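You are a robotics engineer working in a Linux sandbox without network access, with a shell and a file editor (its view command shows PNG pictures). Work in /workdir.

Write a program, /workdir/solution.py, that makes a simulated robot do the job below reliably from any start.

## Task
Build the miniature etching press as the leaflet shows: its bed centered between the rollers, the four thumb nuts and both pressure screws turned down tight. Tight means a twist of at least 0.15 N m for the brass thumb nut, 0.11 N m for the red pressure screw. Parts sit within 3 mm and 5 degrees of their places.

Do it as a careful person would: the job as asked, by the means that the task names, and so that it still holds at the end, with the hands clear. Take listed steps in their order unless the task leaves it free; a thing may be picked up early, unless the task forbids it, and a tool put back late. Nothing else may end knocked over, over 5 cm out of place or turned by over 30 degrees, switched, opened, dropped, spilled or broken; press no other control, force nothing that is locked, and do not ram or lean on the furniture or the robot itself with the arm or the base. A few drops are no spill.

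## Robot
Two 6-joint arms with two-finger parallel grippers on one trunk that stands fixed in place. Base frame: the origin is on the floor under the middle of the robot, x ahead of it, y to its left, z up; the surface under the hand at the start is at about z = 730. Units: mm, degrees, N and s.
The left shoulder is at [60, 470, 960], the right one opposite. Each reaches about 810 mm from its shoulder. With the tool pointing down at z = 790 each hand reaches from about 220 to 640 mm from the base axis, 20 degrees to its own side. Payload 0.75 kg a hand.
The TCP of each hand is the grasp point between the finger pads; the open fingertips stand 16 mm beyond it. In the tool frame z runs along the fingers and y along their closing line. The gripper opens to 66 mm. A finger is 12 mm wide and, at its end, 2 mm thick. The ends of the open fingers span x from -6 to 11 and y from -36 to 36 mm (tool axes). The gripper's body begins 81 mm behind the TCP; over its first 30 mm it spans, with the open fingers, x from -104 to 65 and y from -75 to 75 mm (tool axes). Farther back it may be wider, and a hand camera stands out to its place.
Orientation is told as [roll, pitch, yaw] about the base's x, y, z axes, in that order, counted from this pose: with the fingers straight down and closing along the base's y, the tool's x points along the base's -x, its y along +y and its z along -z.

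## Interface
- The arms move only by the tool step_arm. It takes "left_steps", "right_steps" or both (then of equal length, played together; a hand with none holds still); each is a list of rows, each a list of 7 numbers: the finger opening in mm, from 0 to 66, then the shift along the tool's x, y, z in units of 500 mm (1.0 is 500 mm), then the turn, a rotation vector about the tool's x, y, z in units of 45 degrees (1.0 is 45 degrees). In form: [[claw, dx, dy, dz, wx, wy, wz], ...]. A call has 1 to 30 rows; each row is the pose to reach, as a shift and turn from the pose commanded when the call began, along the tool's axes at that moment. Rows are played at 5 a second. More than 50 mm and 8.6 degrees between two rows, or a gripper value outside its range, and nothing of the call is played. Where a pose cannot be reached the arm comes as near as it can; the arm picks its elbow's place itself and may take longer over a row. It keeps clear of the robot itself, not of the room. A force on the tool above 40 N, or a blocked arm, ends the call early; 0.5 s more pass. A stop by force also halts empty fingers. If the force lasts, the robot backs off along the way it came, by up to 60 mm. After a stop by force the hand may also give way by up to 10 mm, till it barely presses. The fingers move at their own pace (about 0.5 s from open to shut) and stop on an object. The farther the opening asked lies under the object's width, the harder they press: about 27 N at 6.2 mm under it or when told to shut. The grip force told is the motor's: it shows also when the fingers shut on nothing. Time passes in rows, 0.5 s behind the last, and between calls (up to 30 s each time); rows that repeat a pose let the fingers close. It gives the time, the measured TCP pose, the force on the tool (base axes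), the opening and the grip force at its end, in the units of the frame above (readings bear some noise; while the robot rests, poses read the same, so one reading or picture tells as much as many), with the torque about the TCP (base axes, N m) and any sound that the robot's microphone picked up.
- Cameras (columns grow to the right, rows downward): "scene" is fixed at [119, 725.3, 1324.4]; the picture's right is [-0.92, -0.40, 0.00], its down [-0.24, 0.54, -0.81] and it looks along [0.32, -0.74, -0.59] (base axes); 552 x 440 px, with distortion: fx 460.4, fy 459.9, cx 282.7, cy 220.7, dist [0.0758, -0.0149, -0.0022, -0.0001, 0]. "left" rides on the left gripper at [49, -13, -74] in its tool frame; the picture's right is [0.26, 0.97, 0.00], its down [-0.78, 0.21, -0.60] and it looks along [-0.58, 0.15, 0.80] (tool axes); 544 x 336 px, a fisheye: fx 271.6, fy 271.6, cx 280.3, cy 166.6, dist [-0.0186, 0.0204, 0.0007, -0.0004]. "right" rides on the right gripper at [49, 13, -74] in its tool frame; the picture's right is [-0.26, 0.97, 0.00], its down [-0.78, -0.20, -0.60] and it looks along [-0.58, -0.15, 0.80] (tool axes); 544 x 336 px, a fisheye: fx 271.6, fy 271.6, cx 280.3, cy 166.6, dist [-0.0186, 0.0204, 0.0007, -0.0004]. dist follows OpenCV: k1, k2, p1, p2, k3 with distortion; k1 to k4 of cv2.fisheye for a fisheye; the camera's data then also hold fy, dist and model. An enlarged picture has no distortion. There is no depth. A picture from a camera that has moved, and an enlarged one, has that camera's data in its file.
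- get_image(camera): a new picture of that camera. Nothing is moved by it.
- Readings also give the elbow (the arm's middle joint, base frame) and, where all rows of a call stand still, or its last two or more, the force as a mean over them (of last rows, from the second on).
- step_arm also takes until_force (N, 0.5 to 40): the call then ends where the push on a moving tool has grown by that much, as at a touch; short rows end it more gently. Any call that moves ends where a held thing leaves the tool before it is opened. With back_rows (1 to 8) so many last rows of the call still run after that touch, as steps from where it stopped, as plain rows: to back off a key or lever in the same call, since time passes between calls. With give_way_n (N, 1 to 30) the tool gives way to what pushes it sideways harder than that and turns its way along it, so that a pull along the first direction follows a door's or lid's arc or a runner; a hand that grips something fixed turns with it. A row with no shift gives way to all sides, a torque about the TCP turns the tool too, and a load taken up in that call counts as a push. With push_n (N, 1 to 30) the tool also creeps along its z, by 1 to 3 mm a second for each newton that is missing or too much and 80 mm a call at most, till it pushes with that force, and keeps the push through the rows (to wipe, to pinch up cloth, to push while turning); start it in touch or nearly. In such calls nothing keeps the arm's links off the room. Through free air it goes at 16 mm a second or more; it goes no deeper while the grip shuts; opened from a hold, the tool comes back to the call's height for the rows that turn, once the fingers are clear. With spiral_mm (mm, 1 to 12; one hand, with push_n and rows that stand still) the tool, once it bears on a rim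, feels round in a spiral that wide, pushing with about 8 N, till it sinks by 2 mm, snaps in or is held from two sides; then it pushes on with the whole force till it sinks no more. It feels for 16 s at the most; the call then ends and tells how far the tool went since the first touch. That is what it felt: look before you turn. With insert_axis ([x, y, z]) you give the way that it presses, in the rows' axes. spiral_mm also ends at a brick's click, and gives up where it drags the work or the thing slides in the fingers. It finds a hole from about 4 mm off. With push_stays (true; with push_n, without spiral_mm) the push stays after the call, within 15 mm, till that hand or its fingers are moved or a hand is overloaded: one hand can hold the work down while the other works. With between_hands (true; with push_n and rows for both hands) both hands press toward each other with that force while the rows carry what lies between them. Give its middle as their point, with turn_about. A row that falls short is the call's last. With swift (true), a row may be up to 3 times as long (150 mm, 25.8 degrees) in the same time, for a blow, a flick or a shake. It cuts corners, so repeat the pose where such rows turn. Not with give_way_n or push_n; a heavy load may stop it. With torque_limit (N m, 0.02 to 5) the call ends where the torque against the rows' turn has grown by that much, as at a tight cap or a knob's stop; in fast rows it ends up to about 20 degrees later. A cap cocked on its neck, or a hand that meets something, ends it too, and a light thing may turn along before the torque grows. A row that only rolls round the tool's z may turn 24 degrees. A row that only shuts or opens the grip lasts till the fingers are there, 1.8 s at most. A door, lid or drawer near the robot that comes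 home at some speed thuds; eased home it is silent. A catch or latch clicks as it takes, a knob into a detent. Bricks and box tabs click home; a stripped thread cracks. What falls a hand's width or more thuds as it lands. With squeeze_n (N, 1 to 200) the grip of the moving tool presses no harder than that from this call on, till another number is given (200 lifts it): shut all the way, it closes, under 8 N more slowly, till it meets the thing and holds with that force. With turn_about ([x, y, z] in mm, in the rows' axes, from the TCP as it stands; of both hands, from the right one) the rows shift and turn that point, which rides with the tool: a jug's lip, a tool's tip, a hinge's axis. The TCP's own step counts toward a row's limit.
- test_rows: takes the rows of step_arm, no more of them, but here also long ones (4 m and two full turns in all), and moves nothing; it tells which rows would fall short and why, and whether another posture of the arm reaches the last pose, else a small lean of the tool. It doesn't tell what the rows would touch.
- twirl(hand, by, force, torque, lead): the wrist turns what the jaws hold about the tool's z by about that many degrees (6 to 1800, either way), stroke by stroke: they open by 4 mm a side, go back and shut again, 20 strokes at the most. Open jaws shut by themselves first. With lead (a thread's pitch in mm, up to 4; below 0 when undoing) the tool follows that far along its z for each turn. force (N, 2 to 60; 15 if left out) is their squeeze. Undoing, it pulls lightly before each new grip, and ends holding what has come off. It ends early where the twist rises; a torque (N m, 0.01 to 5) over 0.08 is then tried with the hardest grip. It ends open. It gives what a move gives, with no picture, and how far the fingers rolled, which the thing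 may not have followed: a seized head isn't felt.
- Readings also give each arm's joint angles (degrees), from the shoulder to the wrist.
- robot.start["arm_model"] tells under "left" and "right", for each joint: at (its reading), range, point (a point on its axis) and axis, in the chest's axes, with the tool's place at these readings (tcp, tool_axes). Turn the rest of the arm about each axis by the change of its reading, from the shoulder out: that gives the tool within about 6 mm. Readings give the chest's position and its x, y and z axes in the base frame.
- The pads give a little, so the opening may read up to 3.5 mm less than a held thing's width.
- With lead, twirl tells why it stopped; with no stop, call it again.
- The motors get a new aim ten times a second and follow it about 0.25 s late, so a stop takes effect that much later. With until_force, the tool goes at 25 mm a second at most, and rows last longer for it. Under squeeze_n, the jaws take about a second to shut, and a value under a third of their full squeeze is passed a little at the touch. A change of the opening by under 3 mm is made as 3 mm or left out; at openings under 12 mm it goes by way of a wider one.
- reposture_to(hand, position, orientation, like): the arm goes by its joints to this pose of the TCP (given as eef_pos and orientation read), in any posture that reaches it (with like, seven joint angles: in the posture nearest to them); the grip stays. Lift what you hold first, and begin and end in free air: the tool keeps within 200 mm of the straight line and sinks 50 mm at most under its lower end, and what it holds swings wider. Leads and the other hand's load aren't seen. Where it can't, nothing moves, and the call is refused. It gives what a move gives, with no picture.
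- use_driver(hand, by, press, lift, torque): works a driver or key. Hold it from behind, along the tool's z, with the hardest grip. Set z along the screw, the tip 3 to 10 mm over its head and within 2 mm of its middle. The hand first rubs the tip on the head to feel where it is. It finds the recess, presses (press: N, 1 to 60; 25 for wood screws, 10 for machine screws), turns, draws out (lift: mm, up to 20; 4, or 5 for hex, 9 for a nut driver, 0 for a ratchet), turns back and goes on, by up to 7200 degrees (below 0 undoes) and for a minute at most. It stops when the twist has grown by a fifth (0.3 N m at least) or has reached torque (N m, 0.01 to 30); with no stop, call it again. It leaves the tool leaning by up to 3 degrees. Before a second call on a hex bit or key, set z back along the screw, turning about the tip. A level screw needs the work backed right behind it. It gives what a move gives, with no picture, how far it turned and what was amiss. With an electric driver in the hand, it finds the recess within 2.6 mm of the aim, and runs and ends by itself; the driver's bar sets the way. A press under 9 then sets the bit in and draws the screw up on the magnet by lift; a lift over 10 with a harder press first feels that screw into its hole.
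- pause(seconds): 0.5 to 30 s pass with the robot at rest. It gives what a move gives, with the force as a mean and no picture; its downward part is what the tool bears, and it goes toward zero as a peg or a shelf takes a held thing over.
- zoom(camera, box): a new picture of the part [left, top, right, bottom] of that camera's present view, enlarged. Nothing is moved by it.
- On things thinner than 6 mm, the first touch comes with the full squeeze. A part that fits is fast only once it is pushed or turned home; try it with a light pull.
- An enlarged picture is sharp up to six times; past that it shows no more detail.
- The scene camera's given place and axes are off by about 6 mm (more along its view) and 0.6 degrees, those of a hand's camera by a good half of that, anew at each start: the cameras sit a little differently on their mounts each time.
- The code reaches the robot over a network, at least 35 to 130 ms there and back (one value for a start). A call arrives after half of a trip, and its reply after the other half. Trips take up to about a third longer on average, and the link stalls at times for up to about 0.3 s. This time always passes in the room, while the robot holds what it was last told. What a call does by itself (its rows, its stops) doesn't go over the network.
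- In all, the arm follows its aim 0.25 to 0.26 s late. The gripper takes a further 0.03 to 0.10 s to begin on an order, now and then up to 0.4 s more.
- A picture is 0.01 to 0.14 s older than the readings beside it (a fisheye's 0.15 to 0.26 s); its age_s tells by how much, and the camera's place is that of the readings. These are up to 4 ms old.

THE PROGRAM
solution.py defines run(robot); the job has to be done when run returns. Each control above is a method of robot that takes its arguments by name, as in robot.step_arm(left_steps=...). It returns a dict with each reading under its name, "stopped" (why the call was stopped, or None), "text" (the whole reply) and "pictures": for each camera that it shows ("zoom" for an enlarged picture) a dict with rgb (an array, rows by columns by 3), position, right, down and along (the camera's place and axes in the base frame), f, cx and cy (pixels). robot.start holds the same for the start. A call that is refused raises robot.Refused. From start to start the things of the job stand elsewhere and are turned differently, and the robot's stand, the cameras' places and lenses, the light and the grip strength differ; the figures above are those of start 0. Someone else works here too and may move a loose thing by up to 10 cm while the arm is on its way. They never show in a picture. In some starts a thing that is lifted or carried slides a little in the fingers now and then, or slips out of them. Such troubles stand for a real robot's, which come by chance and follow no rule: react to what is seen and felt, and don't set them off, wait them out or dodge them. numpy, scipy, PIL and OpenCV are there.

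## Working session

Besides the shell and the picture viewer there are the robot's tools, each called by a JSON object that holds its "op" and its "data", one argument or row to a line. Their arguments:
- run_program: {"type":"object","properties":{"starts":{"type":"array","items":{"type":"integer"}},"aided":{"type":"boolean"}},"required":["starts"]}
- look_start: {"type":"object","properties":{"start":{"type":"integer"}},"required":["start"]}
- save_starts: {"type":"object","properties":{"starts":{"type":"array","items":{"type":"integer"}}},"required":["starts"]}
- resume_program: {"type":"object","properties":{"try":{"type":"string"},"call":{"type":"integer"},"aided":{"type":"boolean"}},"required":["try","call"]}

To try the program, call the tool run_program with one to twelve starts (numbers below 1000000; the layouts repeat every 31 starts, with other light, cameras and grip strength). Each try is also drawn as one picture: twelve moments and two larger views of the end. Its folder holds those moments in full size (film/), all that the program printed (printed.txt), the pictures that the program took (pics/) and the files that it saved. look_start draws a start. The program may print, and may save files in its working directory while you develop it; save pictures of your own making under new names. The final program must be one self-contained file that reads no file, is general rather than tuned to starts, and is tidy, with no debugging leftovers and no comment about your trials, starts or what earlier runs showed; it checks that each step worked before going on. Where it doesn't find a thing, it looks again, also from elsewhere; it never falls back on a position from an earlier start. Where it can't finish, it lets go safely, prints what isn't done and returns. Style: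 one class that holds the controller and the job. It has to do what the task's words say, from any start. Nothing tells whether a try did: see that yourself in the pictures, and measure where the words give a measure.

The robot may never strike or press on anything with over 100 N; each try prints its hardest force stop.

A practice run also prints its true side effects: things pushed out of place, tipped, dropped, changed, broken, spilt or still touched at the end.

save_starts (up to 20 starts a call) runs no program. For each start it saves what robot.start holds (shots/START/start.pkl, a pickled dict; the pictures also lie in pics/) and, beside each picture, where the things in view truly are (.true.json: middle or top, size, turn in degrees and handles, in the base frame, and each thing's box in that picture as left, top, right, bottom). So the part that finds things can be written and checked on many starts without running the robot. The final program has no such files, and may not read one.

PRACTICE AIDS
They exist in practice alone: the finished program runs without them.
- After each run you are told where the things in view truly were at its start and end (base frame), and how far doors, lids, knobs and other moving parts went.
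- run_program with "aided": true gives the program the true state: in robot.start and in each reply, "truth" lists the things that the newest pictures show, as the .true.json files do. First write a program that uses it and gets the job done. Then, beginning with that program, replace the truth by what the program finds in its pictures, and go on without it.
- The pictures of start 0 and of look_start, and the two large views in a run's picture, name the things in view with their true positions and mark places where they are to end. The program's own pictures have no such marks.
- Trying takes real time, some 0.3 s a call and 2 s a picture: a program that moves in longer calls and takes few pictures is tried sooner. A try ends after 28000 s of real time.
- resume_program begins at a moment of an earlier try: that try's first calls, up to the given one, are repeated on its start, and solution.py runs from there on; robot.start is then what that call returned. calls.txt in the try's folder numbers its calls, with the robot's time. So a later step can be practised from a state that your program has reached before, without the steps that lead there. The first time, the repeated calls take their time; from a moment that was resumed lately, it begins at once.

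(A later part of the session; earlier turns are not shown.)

```bash
cd /workdir; cat src/c_vis.py src/d_core.py
```

```text
# ---------------------------------------------------------------- pictures (points are in the camera's axes)

def make_view(picture):
    told = shift(*picture['position'])
    told[:3, :3] = Rotation.from_matrix(np.array([picture[k] for k in ('right', 'down', 'along')]).T).as_matrix()
    rgb = np.ascontiguousarray(picture['rgb'])
    r, g, b = np.moveaxis(np.log(cv2.GaussianBlur(rgb.astype(np.float32), (0, 0), .8) + 14), 2, 0)
    return Record(rgb=rgb, told=told, size=np.array(rgb.shape[1::-1]), tone=np.dstack([(r + g + b) / 3, 1.2 * (r - g), .9 * (b - g)]),
                  f=np.array([picture['f'], picture.get('fy', picture['f'])]), centre=np.array([picture['cx'], picture['cy']]),
                  fisheye=np.r_[picture['dist'][::-1], 1] if picture.get('model') == 'fisheye' else None, responses={})


def project(view, points):
    p = np.atleast_2d(points)
    if view.fisheye is None:
        return p[:, :2] / np.maximum(p[:, 2:], 1.) * view.f + view.centre
    r = np.hypot(p[:, 0], p[:, 1]) + 1e-9
    t = np.arctan2(r, p[:, 2])
    return p[:, :2] * (t * np.polyval(view.fisheye, t * t) / r)[:, None] * view.f + view.centre


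def rays(view, pixels):
    xy = (np.atleast_2d(pixels) - view.centre) / view.f
    if view.fisheye is None:
        return unit(np.c_[xy, np.ones(len(xy))])
    t = bent = np.linalg.norm(xy, axis=1, keepdims=True) + 1e-9
    for _ in range(5):
        t = bent / np.polyval(view.fisheye, t * t)
    return np.c_[xy / bent * np.sin(t), np.cos(t)]


def inside(view, pixels, margin=3):
    return ((pixels >= margin) & (pixels <= view.size - 1 - margin)).all(-1)


def visible(view, shape, pose, blockers, spacing=6.):
    """The edge points that the picture should show, their directions, and what share they are of the unhindered view."""
    eye = inv(pose)[:3, 3]
    step = float(2 ** (np.round(2 * np.log2(spacing * norm(pose[:3, 3]) / view.f[0])) / 2))
    points, ways = edges(shape, step, eye)
    facing = (np.abs((ways * unit(eye - points)).sum(1)) < .97) & ~hides(shape, points, eye, -.12)
    seen = apply(pose, points)
    keep = facing & inside(view, project(view, seen)) & (seen[:, 2] > 15)
    for other, place, grow in blockers:
        back = inv(place)
        keep[keep] = ~hides(other, apply(back, seen[keep]), back[:3, 3], grow)
    return points[keep], ways[keep], keep.sum() / (facing.sum() + 1)


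def normals_at(view, pose, points, ways):
    pixels = project(view, apply(pose, points))
    along = unit(project(view, apply(pose, points + .2 * ways)) - pixels)
    return pixels, np.c_[-along[:, 1], along[:, 0]]


def match(view, pixels, normals, reach):
    """For each edge point: how far along its normal the likeliest colour step lies, and how clear that step is."""
    offsets = np.arange(-np.ceil(reach) - 2, np.ceil(reach) + 2.1)
    profile = 0
    for side in (-1.5, 0, 1.5):
        at = (pixels[:, None] + normals[:, None] * offsets[:, None] + side * normals[:, None, ::-1] * [1, -1]).astype(np.float32)
        profile = profile + cv2.remap(view.tone, at[..., 0], at[..., 1], cv2.INTER_LINEAR, borderMode=cv2.BORDER_REPLICATE) / 3
    slope = np.linalg.norm(profile[:, 2:] - profile[:, :-2], axis=2) / 2
    left, mid, right = slope[:, :-2], slope[:, 1:-1], slope[:, 2:]
    peak = (mid >= left) & (mid > right) & (mid > .012)
    offset = np.where(peak, offsets[2:-2] + .5 * (left - right) / np.minimum(left - 2 * mid + right, -1e-9), 0)
    trust = peak * np.minimum(mid / .07, 1) * (1 + np.minimum(mid, .3))
    best = np.argmax(trust / (1 + (offset / (.4 * reach)) ** 2), axis=1)
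    return offset[np.arange(len(best)), best], trust[np.arange(len(best)), best]


def stiffness(slack, pose=np.eye(4)):
    """The weight of a prior, in the axes of a thing at pose, that is off by slack (shifts, then turns) in outer axes."""
    axes = np.kron(np.eye(2), pose[:3, :3])
    return axes.T @ np.diag(1 / np.array(slack, float) ** 2) @ axes


def fit(view, shape, pose, blockers, stiff, reaches, prior=None):
    """Refines a pose on the picture's edges, looking as many pixels to either side as reaches gives for each round."""
    prior, information = pose if prior is None else prior, stiff
    for turn, reach in enumerate(reaches):
        if turn % 2 == 0:
            points, ways, whole = visible(view, shape, pose, blockers)
        if len(points) < 12:
            return Record(pose=pose, score=0., points=points, whole=whole, information=information)
        pixels, normals = normals_at(view, pose, points, ways)
        offset, trust = match(view, pixels, normals, reach)
        goal = (pixels * normals).sum(1) + offset
        for _ in range(3):
            place, *nudged = ((project(view, apply(pose @ n, points)) * normals).sum(1) for n in [np.eye(4), *NUDGES])
            jacobian = (np.array(nudged) - place).T / .01
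            weight = .3 * trust / (1 + ((goal - place) / (.35 * reach)) ** 2) ** 2 * (2 / reach) ** 2
            information = jacobian.T @ (weight[:, None] * jacobian) + stiff
            pull = jacobian.T @ (weight * (goal - place)) - stiff @ untwist(inv(prior) @ pose)
            pose = pose @ twist(np.linalg.solve(information, pull))
    offset, trust = match(view, *normals_at(view, pose, points, ways), 3)
    score = float(np.mean(np.minimum(trust * 2, 1) * np.exp(-(offset / 2) ** 2)))
    return Record(pose=pose, score=score, points=points, whole=whole, information=information)


def polish(view, shape, found, blockers, stiff):
    """Tries to better a middling fit by starting anew from poses around it."""
    turn = min(160 / shape.radius, 8)
    for _ in range(3):
        if found.score > .8 or not len(found.points):
            break
        centre = shift(*found.points.mean(0))
        starts = [found.pose @ centre @ twist(sign * row) @ inv(centre) for row in np.diag([3, 3, 3, turn, turn, turn]) for sign in (-1, 1)]
        best = max((fit(view, shape, pose, blockers, stiff, (12, 8, 5, 3, 2, 2)) for pose in starts), key=lambda other: other.score)
        if best.score < found.score + .02:
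            break
        found = best
    return found


def responses(view, blur):
    """For eight edge directions: how near each pixel lies to such an edge."""
    if blur not in view.responses:
        gx, gy = (cv2.Sobel(view.tone, cv2.CV_32F, *d, scale=1 / 8) for d in ((1, 0), (0, 1)))
        xx, xy, yy = (gx * gx).sum(2), (gx * gy).sum(2), (gy * gy).sum(2)
        power = xx + yy + 1e-9
        strength = np.clip((np.sqrt(power) - .012) / .05, 0, 1)
        maps = []
        for k in range(8):
            c, s = np.cos(k * np.pi / 8), np.sin(k * np.pi / 8)
            layer = (strength * ((c * c * xx + 2 * c * s * xy + s * s * yy) / power) ** 6).astype(np.float32)
            maps.append(cv2.GaussianBlur(cv2.dilate(layer, np.ones((blur | 1,) * 2, np.uint8)), (0, 0), .6 * blur))
        view.responses[blur] = np.array(maps)
    return view.responses[blur]


def search(view, shape, poses, blockers, radius, blur=5, keep=3):
    """The best of the poses, each shifted across the line of sight by up to radius pixels."""
    maps = np.pad(responses(view, blur), ((0, 0), (radius, radius), (radius, radius)))
    stride = max(1, blur * 3 // 4)
    grid = np.arange(-(radius // stride), radius // stride + 1) * stride
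    found = []
    for pose in poses:
        points, ways, _ = visible(view, shape, pose, blockers, spacing=10.)
        if len(points) < 10:
            continue
        pixels, normals = normals_at(view, pose, points, ways)
        way = np.round(np.arctan2(normals[:, 1], normals[:, 0]) * 8 / np.pi).astype(int) % 8
        u, v = (np.round(pixels).astype(int) + radius).T
        score = maps[way[:, None, None], v[:, None, None] + grid[:, None], u[:, None, None] + grid].mean(0)
        dv, du = np.unravel_index(score.argmax(), score.shape)
        a, b = rays(view, [pixels.mean(0), pixels.mean(0) + [grid[du], grid[dv]]])
        found.append((score.max(), shift(*(b - a) * np.linalg.norm(apply(pose, points), axis=1).mean()) @ pose))
    return [pose for _, pose in sorted(found, key=lambda f: -f[0])[:keep]]


def colours(view, table):
    """A mask for each colour of the job, told from the table's own colour in this camera."""
    red, blue = view.tone[..., 1] - table[0], view.tone[..., 2] - table[1]
    glare = (view.tone[..., 0] > 5.25) & (red > .06) & (red < .3) & (blue < 0)
    return {'table': (np.hypot(red, blue) < .065) & (view.tone[..., 0] > 3.9),
            'blue': (red < -.12) & (blue > .1),
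            'brass': (blue < -.17) & (blue < -.85 * red) | glare,
            'wood': (red > .17) & (blue < -.3 * red) & (blue > -.85 * red) | glare,
            'orange': (red > .33) & (red < .85) & (blue > -.4 * red),
            'red': (red > .75) & (blue > -.3 * red),
            'grey': (np.hypot(red - .11, blue - .07) < .075) & (red + blue > .08)}


def share_on(mask, view, pose, points):
    """The share of a shape's points that fall on the mask."""
    u, v = np.clip(project(view, apply(pose, points)).round(), 0, view.size - 1).astype(int).T
    return mask[v, u].sum() / (len(points) + 1e-9)


def ground_points(view, camera, height=TABLE):
    """Where each pixel's ray meets the level at that height."""
    v, u = np.mgrid[:view.size[1], :view.size[0]]
    ways = rays(view, np.c_[u.ravel(), v.ravel()]) @ camera[:3, :3].T
    points = camera[:3, 3] + ways * ((height - camera[2, 3]) / np.minimum(ways[:, 2:], -.05))
    return points.reshape(*u.shape, 3)


def silhouette(view, shape, pose):
    mask = np.zeros(view.size[::-1], np.uint8)
    for corners in shape.hulls:
        points = apply(pose, corners)
        if points[:, 2].min() > 5:
            cv2.fillConvexPoly(mask, cv2.convexHull(project(view, points).round().astype(np.int32)), 1)
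    return mask > 0


def grown(mask, pixels):
    return cv2.dilate(mask.astype(np.uint8), cv2.getStructuringElement(cv2.MORPH_ELLIPSE, (2 * pixels + 1,) * 2)) > 0


# ---------------------------------------------------------------- the robot and the job

EYES = {'left': twist([48.8, -13.3, -73.8, -31.1, -24., 72.45]), 'right': twist([48.5, 11.7, -74.4, -25.6, -33.4, 100.8])}
DROOP = np.array([0, .5, .3, 0, .6, 0])
REACH, EASY = 594., 574.
CLEAR = TABLE + 150.
TOW_END = 312.
STROKE = 300.
CELL, MAP_CORNER, MAP_SIZE = 4., np.array([120., -600.]), (180, 300)


def cells_of(points):
    return ((points[..., :2] - MAP_CORNER) / CELL).astype(int)


class PressBuilder:
    """The controller for both arms, and the job."""

    def __init__(self, robot):
        self.robot, self.reading = robot, robot.start
        self.left, self.right = self.arms = [
            Record(name=name, side=side, slots=slots, eye=EYES[name], opening=66., held=None, grip=None,
                   span=0., goal=None, droop=DROOP, command=None, lens=make_view(robot.start['pictures'][name]), table=None)
            for name, side, slots in (('left', 1, slice(0, 6)), ('right', -1, slice(6, 12)))]
        # What the joints' readings are off by, for both arms, then the frame's x, y and turn.
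        self.belief = np.zeros(15)
        self.doubt = np.diag(np.r_[[2, 2, 2, 3.5, 3.5, 3.5] * 2, 50, 50, 20] ** 2)
        self.things, self.frame, self.middle, self.last_places = [], a_thing(FRAME, shift(z=TABLE)), None, {}
        self.bare = np.zeros(MAP_SIZE, bool)
        for arm in self.arms:
            arm.command = forward(arm.side, self.read_joints(arm) - DROOP)

    # ------------------------------------------------------------ readings and motion

    def call(self, control, **arguments):
        reply = getattr(self.robot, control)(**arguments)
        if 'left_eef_pos' in reply:
            for arm in self.arms:
                key = arm.name + '_joint angles'
                moved = np.abs(np.subtract(reply[key], self.reading[key])).max()
                self.doubt[arm.slots, arm.slots] += np.eye(6) * min(.002 * moved, .1)
            self.reading = reply
        return reply

    def read_joints(self, arm):
        pose = shift(*self.reading[arm.name + '_eef_pos'])
        pose[:3, :3] = Rotation.from_euler('xyz', self.reading[arm.name + '_orientation'], degrees=True).as_matrix()
        return inverse(arm.side, pose @ DOWN)

    def tool(self, arm):
        """Where the tool truly is."""
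        return forward(arm.side, self.read_joints(arm) + self.belief[arm.slots])

    def camera(self, arm):
        return self.tool(arm) @ arm.eye

    def width(self, arm):
        return self.reading[arm.name + '_gripper_width']

    def reaches(self, arm, pose, limit=REACH):
        joints = inverse(arm.side, pose) - self.belief[arm.slots]
        return norm(wrist(arm.side, pose)) < limit and (joints > JOINT_LOW).all() and (joints < JOINT_HIGH).all()

    def drawn_in(self, arm, pose):
        """The pose, moved level toward the shoulder as far as it takes to be in reach."""
        x, y, z = wrist(arm.side, pose)
        over = np.hypot(x, y) - np.sqrt((REACH + 2) ** 2 - z * z)
        return shift(*unit([-x, -y]) * max(over, 0)) @ pose

    def aim(self, arm, pose, droop=None):
        """The command that brings the tool to this true pose."""
        return forward(arm.side, inverse(arm.side, pose) - self.belief[arm.slots] - (arm.droop if droop is None else droop))

    def learn_droop(self, arm, share=1.):
        arm.droop = arm.droop + share * (self.read_joints(arm) - inverse(arm.side, arm.command) - arm.droop)

    def follow(self, arm, command, reply):
        """Keeps track of the command; after a move that ended early the robot holds the pose that it has reached."""
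        arm.command, shortfalls = command, re.findall(r'short by ([\d.]+) mm', reply['text'])
        if reply['stopped'] or shortfalls and float(shortfalls[-1]) > 8:
            arm.command, arm.droop = forward(arm.side, self.read_joints(arm) - DROOP), DROOP
        if reply['stopped'] or shortfalls:
            raise RuntimeError(reply['stopped'] or 'a pose was out of reach')

    def play(self, arm, commands, **options):
        """Sends one row for each command."""
        for first in range(0, len(commands), 20):
            chunk = commands[first:first + 20]
            rows = [[float(arm.opening), *(untwist(inv(arm.command) @ c) / [500, 500, 500, 45, 45, 45]).tolist()] for c in chunk]
            self.follow(arm, chunk[-1], self.call('step_arm', **{arm.name + '_steps': rows}, **options))

    def glide(self, arm, poses, pace=12., rest=1, **options):
        """Moves along straight lines through true poses, by `pace` mm a row."""
        commands = [arm.command]
        for goal in (self.aim(arm, pose) for pose in poses):
            start = commands[-1]
            way = untwist(inv(start) @ goal)
            count = int(max(norm(way[:3]) / pace, norm(way[3:]) / 6)) + 1
            commands += [blend(start, goal, (k + 1) / count) for k in range(count)]
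        self.play(arm, commands[1:] + commands[-1:] * rest, **options)

    def reposture(self, arm, pose):
        """Goes to a true pose by the joints; this also makes the commanded pose known again."""
        command = self.aim(arm, pose)
        try:
            reply = self.call('reposture_to', hand=arm.name, position=command[:3, 3].tolist(),
                              orientation=Rotation.from_matrix((command @ DOWN)[:3, :3]).as_euler('xyz', degrees=True).tolist(),
                              like=np.insert(inverse(arm.side, command), 2, 0).tolist())
        except self.robot.Refused:
            self.glide(arm, joint_way(arm.side, self.tool(arm), pose)[1:], 30)
        else:
            self.follow(arm, command, reply)

    def lowest(self, arm, pose):
        points = np.r_[hand_shape(66).corners, apply(arm.grip, arm.held.kind.shape.corners) if arm.held else np.zeros((0, 3))]
        return apply(pose, points)[:, 2].min()

    def travel(self, arm, pose):
        other = self.right if arm is self.left else self.left
        if self.tool(other)[1, 3] * other.side < 380:
            self.park(other)
        self.swing(arm, pose)

    def swing(self, arm, pose, level=CLEAR):
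        """Goes up, across and down to a pose."""
        arm.droop = DROOP
        ends = [self.tool(arm), pose]
        for extra in range(0, 100, 10):
            start, goal = (self.drawn_in(arm, shift(z=max(0, level + extra - self.lowest(arm, p))) @ p) for p in ends)
            if min(self.lowest(arm, p) for p in joint_way(arm.side, start, goal)) > level - 8:
                break
        if start[2, 3] > ends[0][2, 3] + 8:
            self.glide(arm, [self.drawn_in(arm, placed(ends[0], [*ends[0][:2, 3], start[2, 3]]))], 30, 0)
        self.reposture(arm, goal)
        self.glide(arm, [pose], 25)

    def park(self, arm):
        self.swing(arm, shift(330, 450 * arm.side, TABLE + 230) @ DOWN)

    def set_opening(self, arm, opening, **options):
        arm.opening = opening
        self.play(arm, [arm.command], **options)

    def hop(self, arm, pose, rise=30., share=1.):
        """Comes down on a pose from above, always the same way, so that the joints' friction repeats and can be learnt."""
        out = unit([*wrist(arm.side, pose)[:2], 0])
        above = self.drawn_in(arm, shift(z=rise) @ pose)
        aside = shift(*(15 * UP + 8 * np.cross(UP, out) - 12 * out)) @ above
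        if not self.is_free(arm, aside, self.width(arm), arm.held):
            aside = shift(z=15) @ above
        self.glide(arm, [above, self.drawn_in(arm, aside), above, pose], 8)
        self.learn_droop(arm, share)

    def sink(self, arm, depth, press=5.):
        """Goes straight down by depth, asking for at most `press` mm more; returns how far short it stays."""
        level, asked, short = self.tool(arm)[2, 3] - depth, 0., depth
        while short > .6 and asked < depth + press - .5 and asked - (depth - short) < press + 2:
            step = min(max(short, 1.5), depth + press - asked, 15)
            count = int(step / 3) + 1
            self.play(arm, [shift(z=-step * (k + 1) / count) @ arm.command for k in range(count)])
            asked, short = asked + step, self.tool(arm)[2, 3] - level
        return short

    def rise(self, arm, height):
        """Goes straight up; the first row takes up the joints' friction, which would else swing the fingers inward."""
        here = self.tool(arm)
        droop = np.array([0, norm(wrist(arm.side, here)) / 235, .95, 0, -.1, 0])
        commands = [self.aim(arm, self.drawn_in(arm, shift(z=z) @ here), droop) for z in np.r_[0, 3, 7, np.arange(12, height, 10), height] if z <= height]
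        self.play(arm, [blend(arm.command, commands[0], .5), *commands])
```

```bash
cd /workdir; cat src/e_look.py
```

```text
    # ------------------------------------------------------------ looking

    def zoom(self, arm, point, radius):
        """An enlarged picture of what lies within radius of a point given in the camera's axes."""
        u, v = project(arm.lens, point)[0]
        half = np.clip(272 * radius / norm(point), 36, 166)
        u, v = np.clip(u, half, 543 - half), np.clip(v, half, 335 - half)
        box = [int(u - half), int(v - half), int(u + half), int(v + half)]
        return make_view(self.call('zoom', camera=arm.name, box=box)['pictures']['zoom'])

    def zoom_on(self, arm, thing, doubt):
        return self.zoom(arm, apply(inv(self.camera(arm)), thing.pose[:3, 3]), 1.1 * thing.kind.shape.radius + doubt + 4)

    def calibrate_eye(self, arm):
        """Finds how the camera sits on the hand from the fingers in its picture."""
        self.set_opening(arm, 30)
        fingers, nominal = tip_shape(self.width(arm)), inv(EYES[arm.name])
        view = self.zoom(arm, nominal[:3, 3], 45)
        best = max((fit(view, fingers, pose, (), stiffness((5, 5, 5, .35, .35, .35)), (20, 16, 12, 8, 5, 3, 2, 2), nominal)
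                    for pose in search(view, fingers, [nominal @ shift(z=z) for z in (-5, 0, 5)], (), 70, blur=8)),
                   key=lambda found: found.score)
        if best.score > .7:
            arm.eye = inv(best.pose)
        self.set_opening(arm, 66)
        return best.score > .7

    def vantage(self, arm, point, distance, turn=0., lean=0.):
        """A tool pose that shows the point between the open fingers, leaning out as far as the reach asks."""
        across = np.cross(np.subtract(point, shoulder(arm.side)), UP)
        for more in range(0, 80, 3):
            pose = twist([0, 0, 0, *unit(across) * (lean + more)]) @ rot('z', turn) @ DOWN
            pose = placed(pose, point - pose[:3, :3] @ (arm.eye[:3, 3] + distance * unit([-.4, 0, 1])))
            if norm(wrist(arm.side, pose)) < REACH - 10:
                break
        return pose

    def blockers(self, arm, thing):
        """What may hide a thing from the camera, in the camera's axes."""
        back = inv(self.camera(arm))
        found = [(finger_shape(self.width(arm)), inv(arm.eye), .8)]
        for other in self.things:
            if other is arm.held and other is not thing:
                found.append((other.kind.shape, inv(arm.eye) @ arm.grip, .5))
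            elif other is not thing and not (thing.kind is REST and other.host is thing) and norm((other.pose - thing.pose)[:3, 3]) < 200:
                found.append((other.kind.shape, back @ other.pose, .3))
        return found

    def recognise(self, arm, view, thing, poses, doubt, tilt=2.):
        """The best fit of a thing near one of the poses, which may be off by doubt mm, and how well the colours agree."""
        shape, back, blockers = thing.shape, inv(self.camera(arm)), self.blockers(arm, thing)
        poses = [back @ pose for pose in poses]
        scale = view.f[0] / norm(poses[0][:3, 3])
        wide = doubt > 2 and (len(poses) > 1 or doubt * scale > 12)
        if wide:
            poses = search(view, shape, poses, blockers, int(min(doubt * scale, 200)) + 4, keep=min(len(poses), 5))
        slack = (10, 10, 2 * tilt, tilt, tilt, 15) if doubt > 2 else (doubt, doubt, doubt / 2, tilt, tilt, tilt)
        fits = [fit(view, shape, pose, blockers, stiffness(slack, inv(back) @ pose),
                    (16, 12, 8, 5, 3, 2, 2, 2) if wide else (8, 5, 3, 2, 2, 2)) for pose in poses]
        found = max(fits, key=lambda found: found.score * min(len(found.points) / 40, 1), default=Record(score=0., good=False))
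        if fits and (thing is self.frame or thing.kind is REST and found.score > .35 or found.score < .65 and self.knows(thing) and not thing.host):
            found = polish(view, shape, found, blockers, stiffness((10, 10, 4, 2, 2, 4), inv(back) @ found.pose))
        if fits:
            masks = colours(view, arm.table)
            found.tint, found.bare = (share_on(mask, view, found.pose, found.points)
                                      for mask in (grown(masks[thing.kind.colour], 4), ~grown(~masks['table'], 3)))
            found.good = found.score > thing.kind.merit - .05 and found.tint >= thing.kind.tint and found.bare < .25 and len(found.points) > 25
        return found

    def absorb(self, arm, found, thing):
        """Corrects the belief about the joints by a fit of a thing whose height and tilt are known."""
        sight = unit(inv(found.pose)[:3, 3]) * norm(found.pose[:3, 3]) * .004
        noise = np.linalg.inv(found.information) + np.diag([.15] * 3 + [.1 if thing is self.frame else 1.5] * 3) ** 2
        noise[:3, :3] += np.outer(sight, sight)
        whiten, root = np.linalg.cholesky(np.linalg.inv(noise)).T, np.linalg.cholesky(self.doubt)
        joints, known = self.read_joints(arm), placed(thing.pose, [0, 0, thing.pose[2, 3]])
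        seen = self.camera(arm) @ found.pose
        turn = untwist(seen @ inv(known))[5]

        def unpack(x):
            belief = self.belief + root @ x[:15]
            if thing is self.frame:
                return belief, shift(*belief[12:14], TABLE) @ rot('z', belief[14])
            return belief, shift(*(seen[:2, 3] + x[15:17])) @ rot('z', turn + x[17]) @ known

        def misfit(x):
            belief, pose = unpack(x)
            camera = forward(arm.side, joints + belief[arm.slots]) @ arm.eye
            return np.r_[whiten @ untwist(inv(camera @ found.pose) @ pose), x[:15], x[15:] / 100]

        solved = least_squares(misfit, np.zeros(18), method='lm')
        self.belief, thing.pose = unpack(solved.x)
        self.doubt = root @ np.linalg.inv(solved.jac.T @ solved.jac)[:15, :15] @ root.T
        self.settle()
        return 2 * solved.cost

    def settle(self):
        """Moves the frame to where it is believed to be, and with it and the roller rest what rides on them."""
        self.frame.pose = shift(*self.belief[12:14], TABLE) @ rot('z', self.belief[14])
        for thing in self.things:
            if thing.host:
                thing.pose = thing.host.pose @ thing.seat

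    def loosen_frame(self, mm, degrees):
        self.doubt[12:, 12:] += np.diag([mm, mm, degrees]) ** 2

    def see_frame(self, arm, doubt=10., turns=(0,), tilt=2.):
        view = self.zoom(arm, apply(inv(self.camera(arm)) @ self.frame.pose, [0, 0, 45]), 105 + doubt)
        found = self.recognise(arm, view, self.frame, [self.frame.pose @ rot('z', t) for t in turns], doubt, tilt)
        seen = found.score > .6 and len(found.points) > 35
        if seen:
            self.absorb(arm, found, self.frame)
        return seen

    def see(self, arm, thing, doubt=10.):
        """Finds a thing again near where it is believed to rest."""
        if thing is self.frame:
            self.loosen_frame(.5, .3)
            return self.see_frame(arm, doubt)
        if thing.host is self.frame:
            return self.see_seated(arm, thing, 4. if self.see(arm, self.frame, doubt) else 6.)
        if thing.host:
            return self.see(arm, thing.host, doubt)
        if thing.kind is REST:
            thing.shape = rest_shape(*(other.kind.cradle for other in self.things if other.host is thing))
        found = self.recognise(arm, self.zoom_on(arm, thing, doubt), thing, [thing.pose], max(doubt, 3))
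        if found.good:
            self.absorb(arm, found, thing)
        return found.good

    def see_seated(self, arm, thing, doubt):
        """Measures how a part lies in the frame; a view that leaves its place open in some direction doesn't count."""
        view = self.zoom_on(arm, thing, doubt)
        found = max((self.recognise(arm, view, thing, [thing.pose], slack, slack / 2) for slack in {min(doubt, 2), doubt}),
                    key=lambda found: found.good * found.score)
        seen = found.good and np.linalg.inv(found.information).diagonal()[:3].max() < 1.7
        if seen:
            thing.pose = self.camera(arm) @ found.pose
            thing.seat = inv(self.frame.pose) @ thing.pose
        return seen

    def see_held(self, arm, doubt=1.):
        """Measures how the held part sits in the fingers."""
        shape, back, arm.held.pose = arm.held.kind.shape, inv(arm.eye), self.tool(arm) @ arm.grip
        view = self.zoom(arm, apply(back, arm.grip[:3, 3]), 1.1 * shape.radius + 6)
        blockers, stiff = self.blockers(arm, arm.held), stiffness((3, .7, 3, 2, 8, 3), arm.grip)
        starts = [back @ arm.grip]
        if doubt > 1:
            turned = [back @ shift(z=16) @ rot('y', a) @ shift(z=-16) @ arm.grip for a in range(-20, 21, 5)]
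            starts += search(view, shape, turned, blockers, int(doubt * view.f[0] / 105), keep=3)
        found = max((fit(view, shape, pose, blockers, stiff, (12, 8, 5, 3, 2, 2, 2, 2)) for pose in starts),
                    key=lambda found: found.score)
        self.trace_held(arm, view, found)
        seen = found.score > min(.5, arm.held.kind.merit - .05)
        if seen:
            arm.grip = nearest_alike(arm.held.kind, arm.eye @ found.pose, arm.grip)
        return seen

    def overview(self, arm):
        """A whole picture, where each of its pixels meets the table's level, and which of them do so nearby."""
        view, camera = make_view(self.call('get_image', camera=arm.name)['pictures'][arm.name]), self.camera(arm)
        ground = ground_points(view, camera)
        cells = cells_of(ground)
        return view, ground, ((cells > 0) & (cells < MAP_SIZE)).all(2) & (np.linalg.norm(ground - camera[:3, 3], axis=2) < 620)

    def learn_table(self, arm):
        view, _, near = self.overview(arm)
        arm.table = np.median(view.tone[near & (view.tone[..., 0] > 4.5)][:, 1:], axis=0)

    def patches(self, arm):
        """Patches of colour in a whole picture that no known thing explains, largest first."""
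        (view, ground, near), camera = self.overview(arm), self.camera(arm)
        masks = colours(view, arm.table)
        self.bare[tuple(cells_of(ground[near & ~grown(~masks['table'], 1)]).T)] = True
        for thing in self.things:
            body = silhouette(view, thing.kind.shape, inv(camera) @ thing.pose) & near
            if thing is not self.frame and thing.host is not self.frame and body.sum() > 40 and masks['table'][body].mean() > .75:
                self.forget(thing)
        size = np.abs(np.cross(np.gradient(ground, axis=0), np.gradient(ground, axis=1))[..., 2])
        found = []
        covers = [(thing.kind, grown(silhouette(view, thing.kind.shape, inv(camera) @ thing.pose), 3)) for thing in self.things]
        for colour in sorted({kind.colour for kind in KINDS}):
            mask = masks[colour] & near
            for kind, cover in covers:
                if kind is not BLOCK or colour != SCREW.colour:
                    mask &= ~cover
            mask = cv2.morphologyEx(mask.astype(np.uint8), cv2.MORPH_OPEN, np.ones((2, 2), np.uint8)) > 0
            count, labels = cv2.connectedComponents(grown(mask, 3).astype(np.uint8))
            for label in np.flatnonzero(np.bincount(labels[mask], size[mask], count) > 40):
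                patch = (labels == label) & mask
                around = grown(patch, 7) & ~grown(patch, 4)
                if (masks['table'] | masks['wood'])[around].mean() > .4 and patch.sum() > 12:
                    ray = camera[:3, :3] @ rays(view, np.argwhere(patch).mean(0)[::-1])[0]
                    found.append(Record(colour=colour, area=size[patch].sum(), ray=ray,
                                        spot=camera[:3, 3] + ray * (TABLE + 10 - camera[2, 3]) / ray[2]))
        return sorted(found, key=lambda patch: -patch.area)

    def guesses(self, kind, patch, rest):
        """Poses in which a thing of that kind would make this patch of colour."""
        poses = []
        for turn in range(0, 360, 10 if kind.shape.radius < 60 else 5):
            pose = shift(z=TABLE) @ rot('z', turn) @ rest
            if poses and difference(kind, pose, poses[0])[1] < 2:
                break
            spot = apply(pose, kind.middle)
            poses.append(shift(*(patch.spot + patch.ray * (spot[2] - patch.spot[2]) / patch.ray[2] - spot)) @ pose)
        return poses

    def loads(self, kind):
        """The sets of rollers that may lie on a thing of that kind, the fullest first; one that was lost may lie elsewhere."""
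        rollers = [roller for roller in self.missing() if kind is REST and roller in (WHEEL, ROLLER)]
        return [load for count in (2, 1, 0) for load in combinations(rollers, count)
                if all(roller in load or roller.name in self.last_places for roller in rollers)]

    def identify(self, arm, patch, kinds):
        """Looks closely at a patch of colour and adds the thing that makes it, if it is of one of the kinds."""
        trials = [(kind, load, np.allclose(rest[2], kind.rests[0][2]) and load == self.loads(kind)[0], self.guesses(kind, patch, rest))
                  for kind in kinds if kind.colour == patch.colour and kind.area[0] < patch.area < kind.area[1]
                  for rest in kind.rests for load in self.loads(kind)]
        if not trials:
            return
        radius = max(kind.shape.radius * (1.7 if kind is WHEEL else 1.1) for kind, *_ in trials)
        view = self.zoom(arm, apply(inv(self.camera(arm)), patch.spot), radius + 15)
        masks, results = colours(view, arm.table), []
        for kind, load, usual, poses in trials:
            thing = a_thing(kind, poses[0])
            if load:
                thing.shape = rest_shape(*(roller.cradle for roller in load))
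            found = self.recognise(arm, view, thing, poses, 6 + .3 * kind.shape.radius)
            if found.score:
                body, seen = silhouette(view, thing.shape, found.pose), self.camera(arm) @ found.pose
                thing.pose = min(poses, key=lambda pose: norm(untwist(inv(pose) @ seen)[3:]) + abs(pose[2, 3] - seen[2, 3]))
                found.inside = (masks[patch.colour] & body).sum() / ((masks[patch.colour] & grown(body, 20)).sum() + 1)
                if WHEEL in load:
                    found.good &= share_on(grown(masks[WHEEL.colour], 4), view, found.pose, found.points[found.points[:, 1] < -60]) > .6
                results.append((found.good * found.score * found.inside * (1 if usual else .85), found, thing, load))
        if results:
            merit, found, thing, load = max(results, key=lambda result: result[0])
            self.trace(arm, view, found, thing, patch, results)
            if merit > thing.kind.merit and found.whole > .7 and len(found.points) > 40 and self.admit(arm, found, thing):
                self.things += [a_thing(roller, shift(roller.cradle, 0, CRADLE), thing) for roller in load]

    def admit(self, arm, found, thing):
        """Adds a new thing, unless a larger one stands in that place; smaller ones there were seen wrongly."""
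        pose = placed(self.camera(arm) @ found.pose, [*(self.camera(arm) @ found.pose)[:2, 3], thing.pose[2, 3]])
        rivals = [other for other in self.things if other.host is not self.frame and {other.kind.name, thing.kind.name} != {SCREW.name, BLOCK.name}
                  and norm((other.pose - pose)[:3, 3]) < 200 and gap(thing.shape, pose, other.kind.shape, other.pose, 1) < -2]
        if any(other.kind.shape.radius >= thing.kind.shape.radius for other in rivals):
            return False
        for other in rivals:
            self.forget(other)
        self.absorb(arm, found, thing)
        self.things.append(thing)
        return True

    def forget(self, thing):
        gone = [other for other in self.things if other is thing or other.host is thing]
        self.last_places.update({other.kind.name: other.pose[:2, 3] for other in gone})
        self.things = [other for other in self.things if all(other is not one for one in gone)]

    def knows(self, thing):
        return any(other is thing for other in self.things)

    def missing(self):
        return [kind for kind in KINDS if sum(thing.kind is kind for thing in self.things) < kind.count]

    def table_outline(self):
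        """The corners of as much of the table's top as has been seen."""
        bare = cv2.morphologyEx(self.bare.astype(np.uint8), cv2.MORPH_CLOSE, np.ones((3, 3), np.uint8))
        cells = np.argwhere(cv2.morphologyEx(bare, cv2.MORPH_OPEN, np.ones((7, 7), np.uint8)))
        return cv2.convexHull((MAP_CORNER + CELL * (cells + .5)).astype(np.float32))

    def scan(self, arm):
        """Looks for the things that are missing in what the camera now shows."""
        patches, outline = self.patches(arm), self.table_outline()
        for patch in patches:
            if (patch.ray[2] < -.68 and cv2.pointPolygonTest(outline, patch.spot[:2].tolist(), True) > 4
                    and not any(norm(bridge.pose[:3, 3] - patch.spot) < 20 for bridge in self.loose(BRIDGE))):
                self.identify(arm, patch, [kind for kind in self.missing() if kind not in (WHEEL, ROLLER) or self.loose(REST)])

    def loose(self, kind):
        return [thing for thing in self.things if thing.kind is kind and thing.host is not self.frame]

    def look_for(self, kind):
        """Looks round the place where a thing was last lost, then everywhere."""
        place = self.last_places.setdefault(kind.name, self.middle)
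        for rest in self.loose(REST) if kind in (WHEEL, ROLLER) else ():
            self.forget(rest)
        arm = self.left if place[1] > 0 else self.right
        for distance, turn in (260, 0), (340, -70), (340, 60):
            if kind in self.missing():
                self.travel(arm, self.vantage(arm, [*place, TABLE], distance, turn * arm.side, -15))
                self.scan(arm)
        if kind in self.missing():
            self.survey()

    def find_frame(self, arm):
        """Looks for the frame in a whole picture."""
        known, self.things = self.things, []
        patches, self.things = self.patches(arm), known
        for patch in patches:
            if patch.colour == FRAME.colour and patch.area > FRAME.area[0] / 2:
                before, self.belief[12:] = self.belief[12:].copy(), [*self.guesses(FRAME, patch, FRAME.rests[0])[0][:2, 3], 0]
                self.loosen_frame(60, 30)
                self.settle()
                if self.see_frame(arm, 50, range(-60, 61, 8), 8):
                    return True
                self.belief[12:] = before
                self.settle()
        return False

    def view_frame(self, arm):
        """Looks at the frame from well above, wherever it has got to."""
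        self.travel(arm, self.vantage(arm, apply(self.frame.pose, [0, 0, 40]), 310, -25 * arm.side))
        self.loosen_frame(10, 5)
        if not (self.see_frame(arm, 30, (-8, 0, 8), 4) or self.find_frame(arm)):
            raise RuntimeError("the frame can't be found")

    def calibrate(self):
        """Finds the frame, and from it how far the readings of both arms are off."""
        self.things = []
        for arm in self.arms:
            self.reposture(arm, shift(330, 400 * arm.side, TABLE + 270) @ rot('y', 15) @ DOWN)
        for arm in self.arms:
            self.calibrate_eye(arm)
            for x, y in (270, 70), (270, -20), (340, 150), (400, 40):
                self.travel(arm, shift(x, y * arm.side, TABLE + 260) @ rot('y', 10) @ DOWN)
                self.learn_table(arm)
                if self.see_frame(arm, 70, range(-12, 13, 6), 8) if self.things else self.find_frame(arm):
                    self.things, self.middle = [self.frame], self.frame.pose[:2, 3]
                    break
            else:
                raise RuntimeError("the frame can't be found")
            for turn, lean in (-70, 0), (35, 25), (-25, 0):
                self.travel(arm, self.vantage(arm, apply(self.frame.pose, [0, 0, 40]), 290, turn * arm.side, lean))
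                self.see_frame(arm, 30, (-4, 0, 4), 4)

    def survey(self):
        """Looks over the table till every thing is found."""
        x0, y0 = self.middle
        for turn, distance in (0, 370), (-60, 300), (50, 300):
            for arm in self.arms:
                for x, y in (-170, 30), (-130, 260), (90, 300), (90, 130):
                    if self.missing() or not turn:
                        self.travel(arm, self.vantage(arm, [x0 + x, y0 + y * arm.side, TABLE], distance, turn * arm.side, -15))
                        self.scan(arm)
            if not self.missing():
                return

    def trace(self, *args):
        pass

    def trace_held(self, *args):
        pass
```

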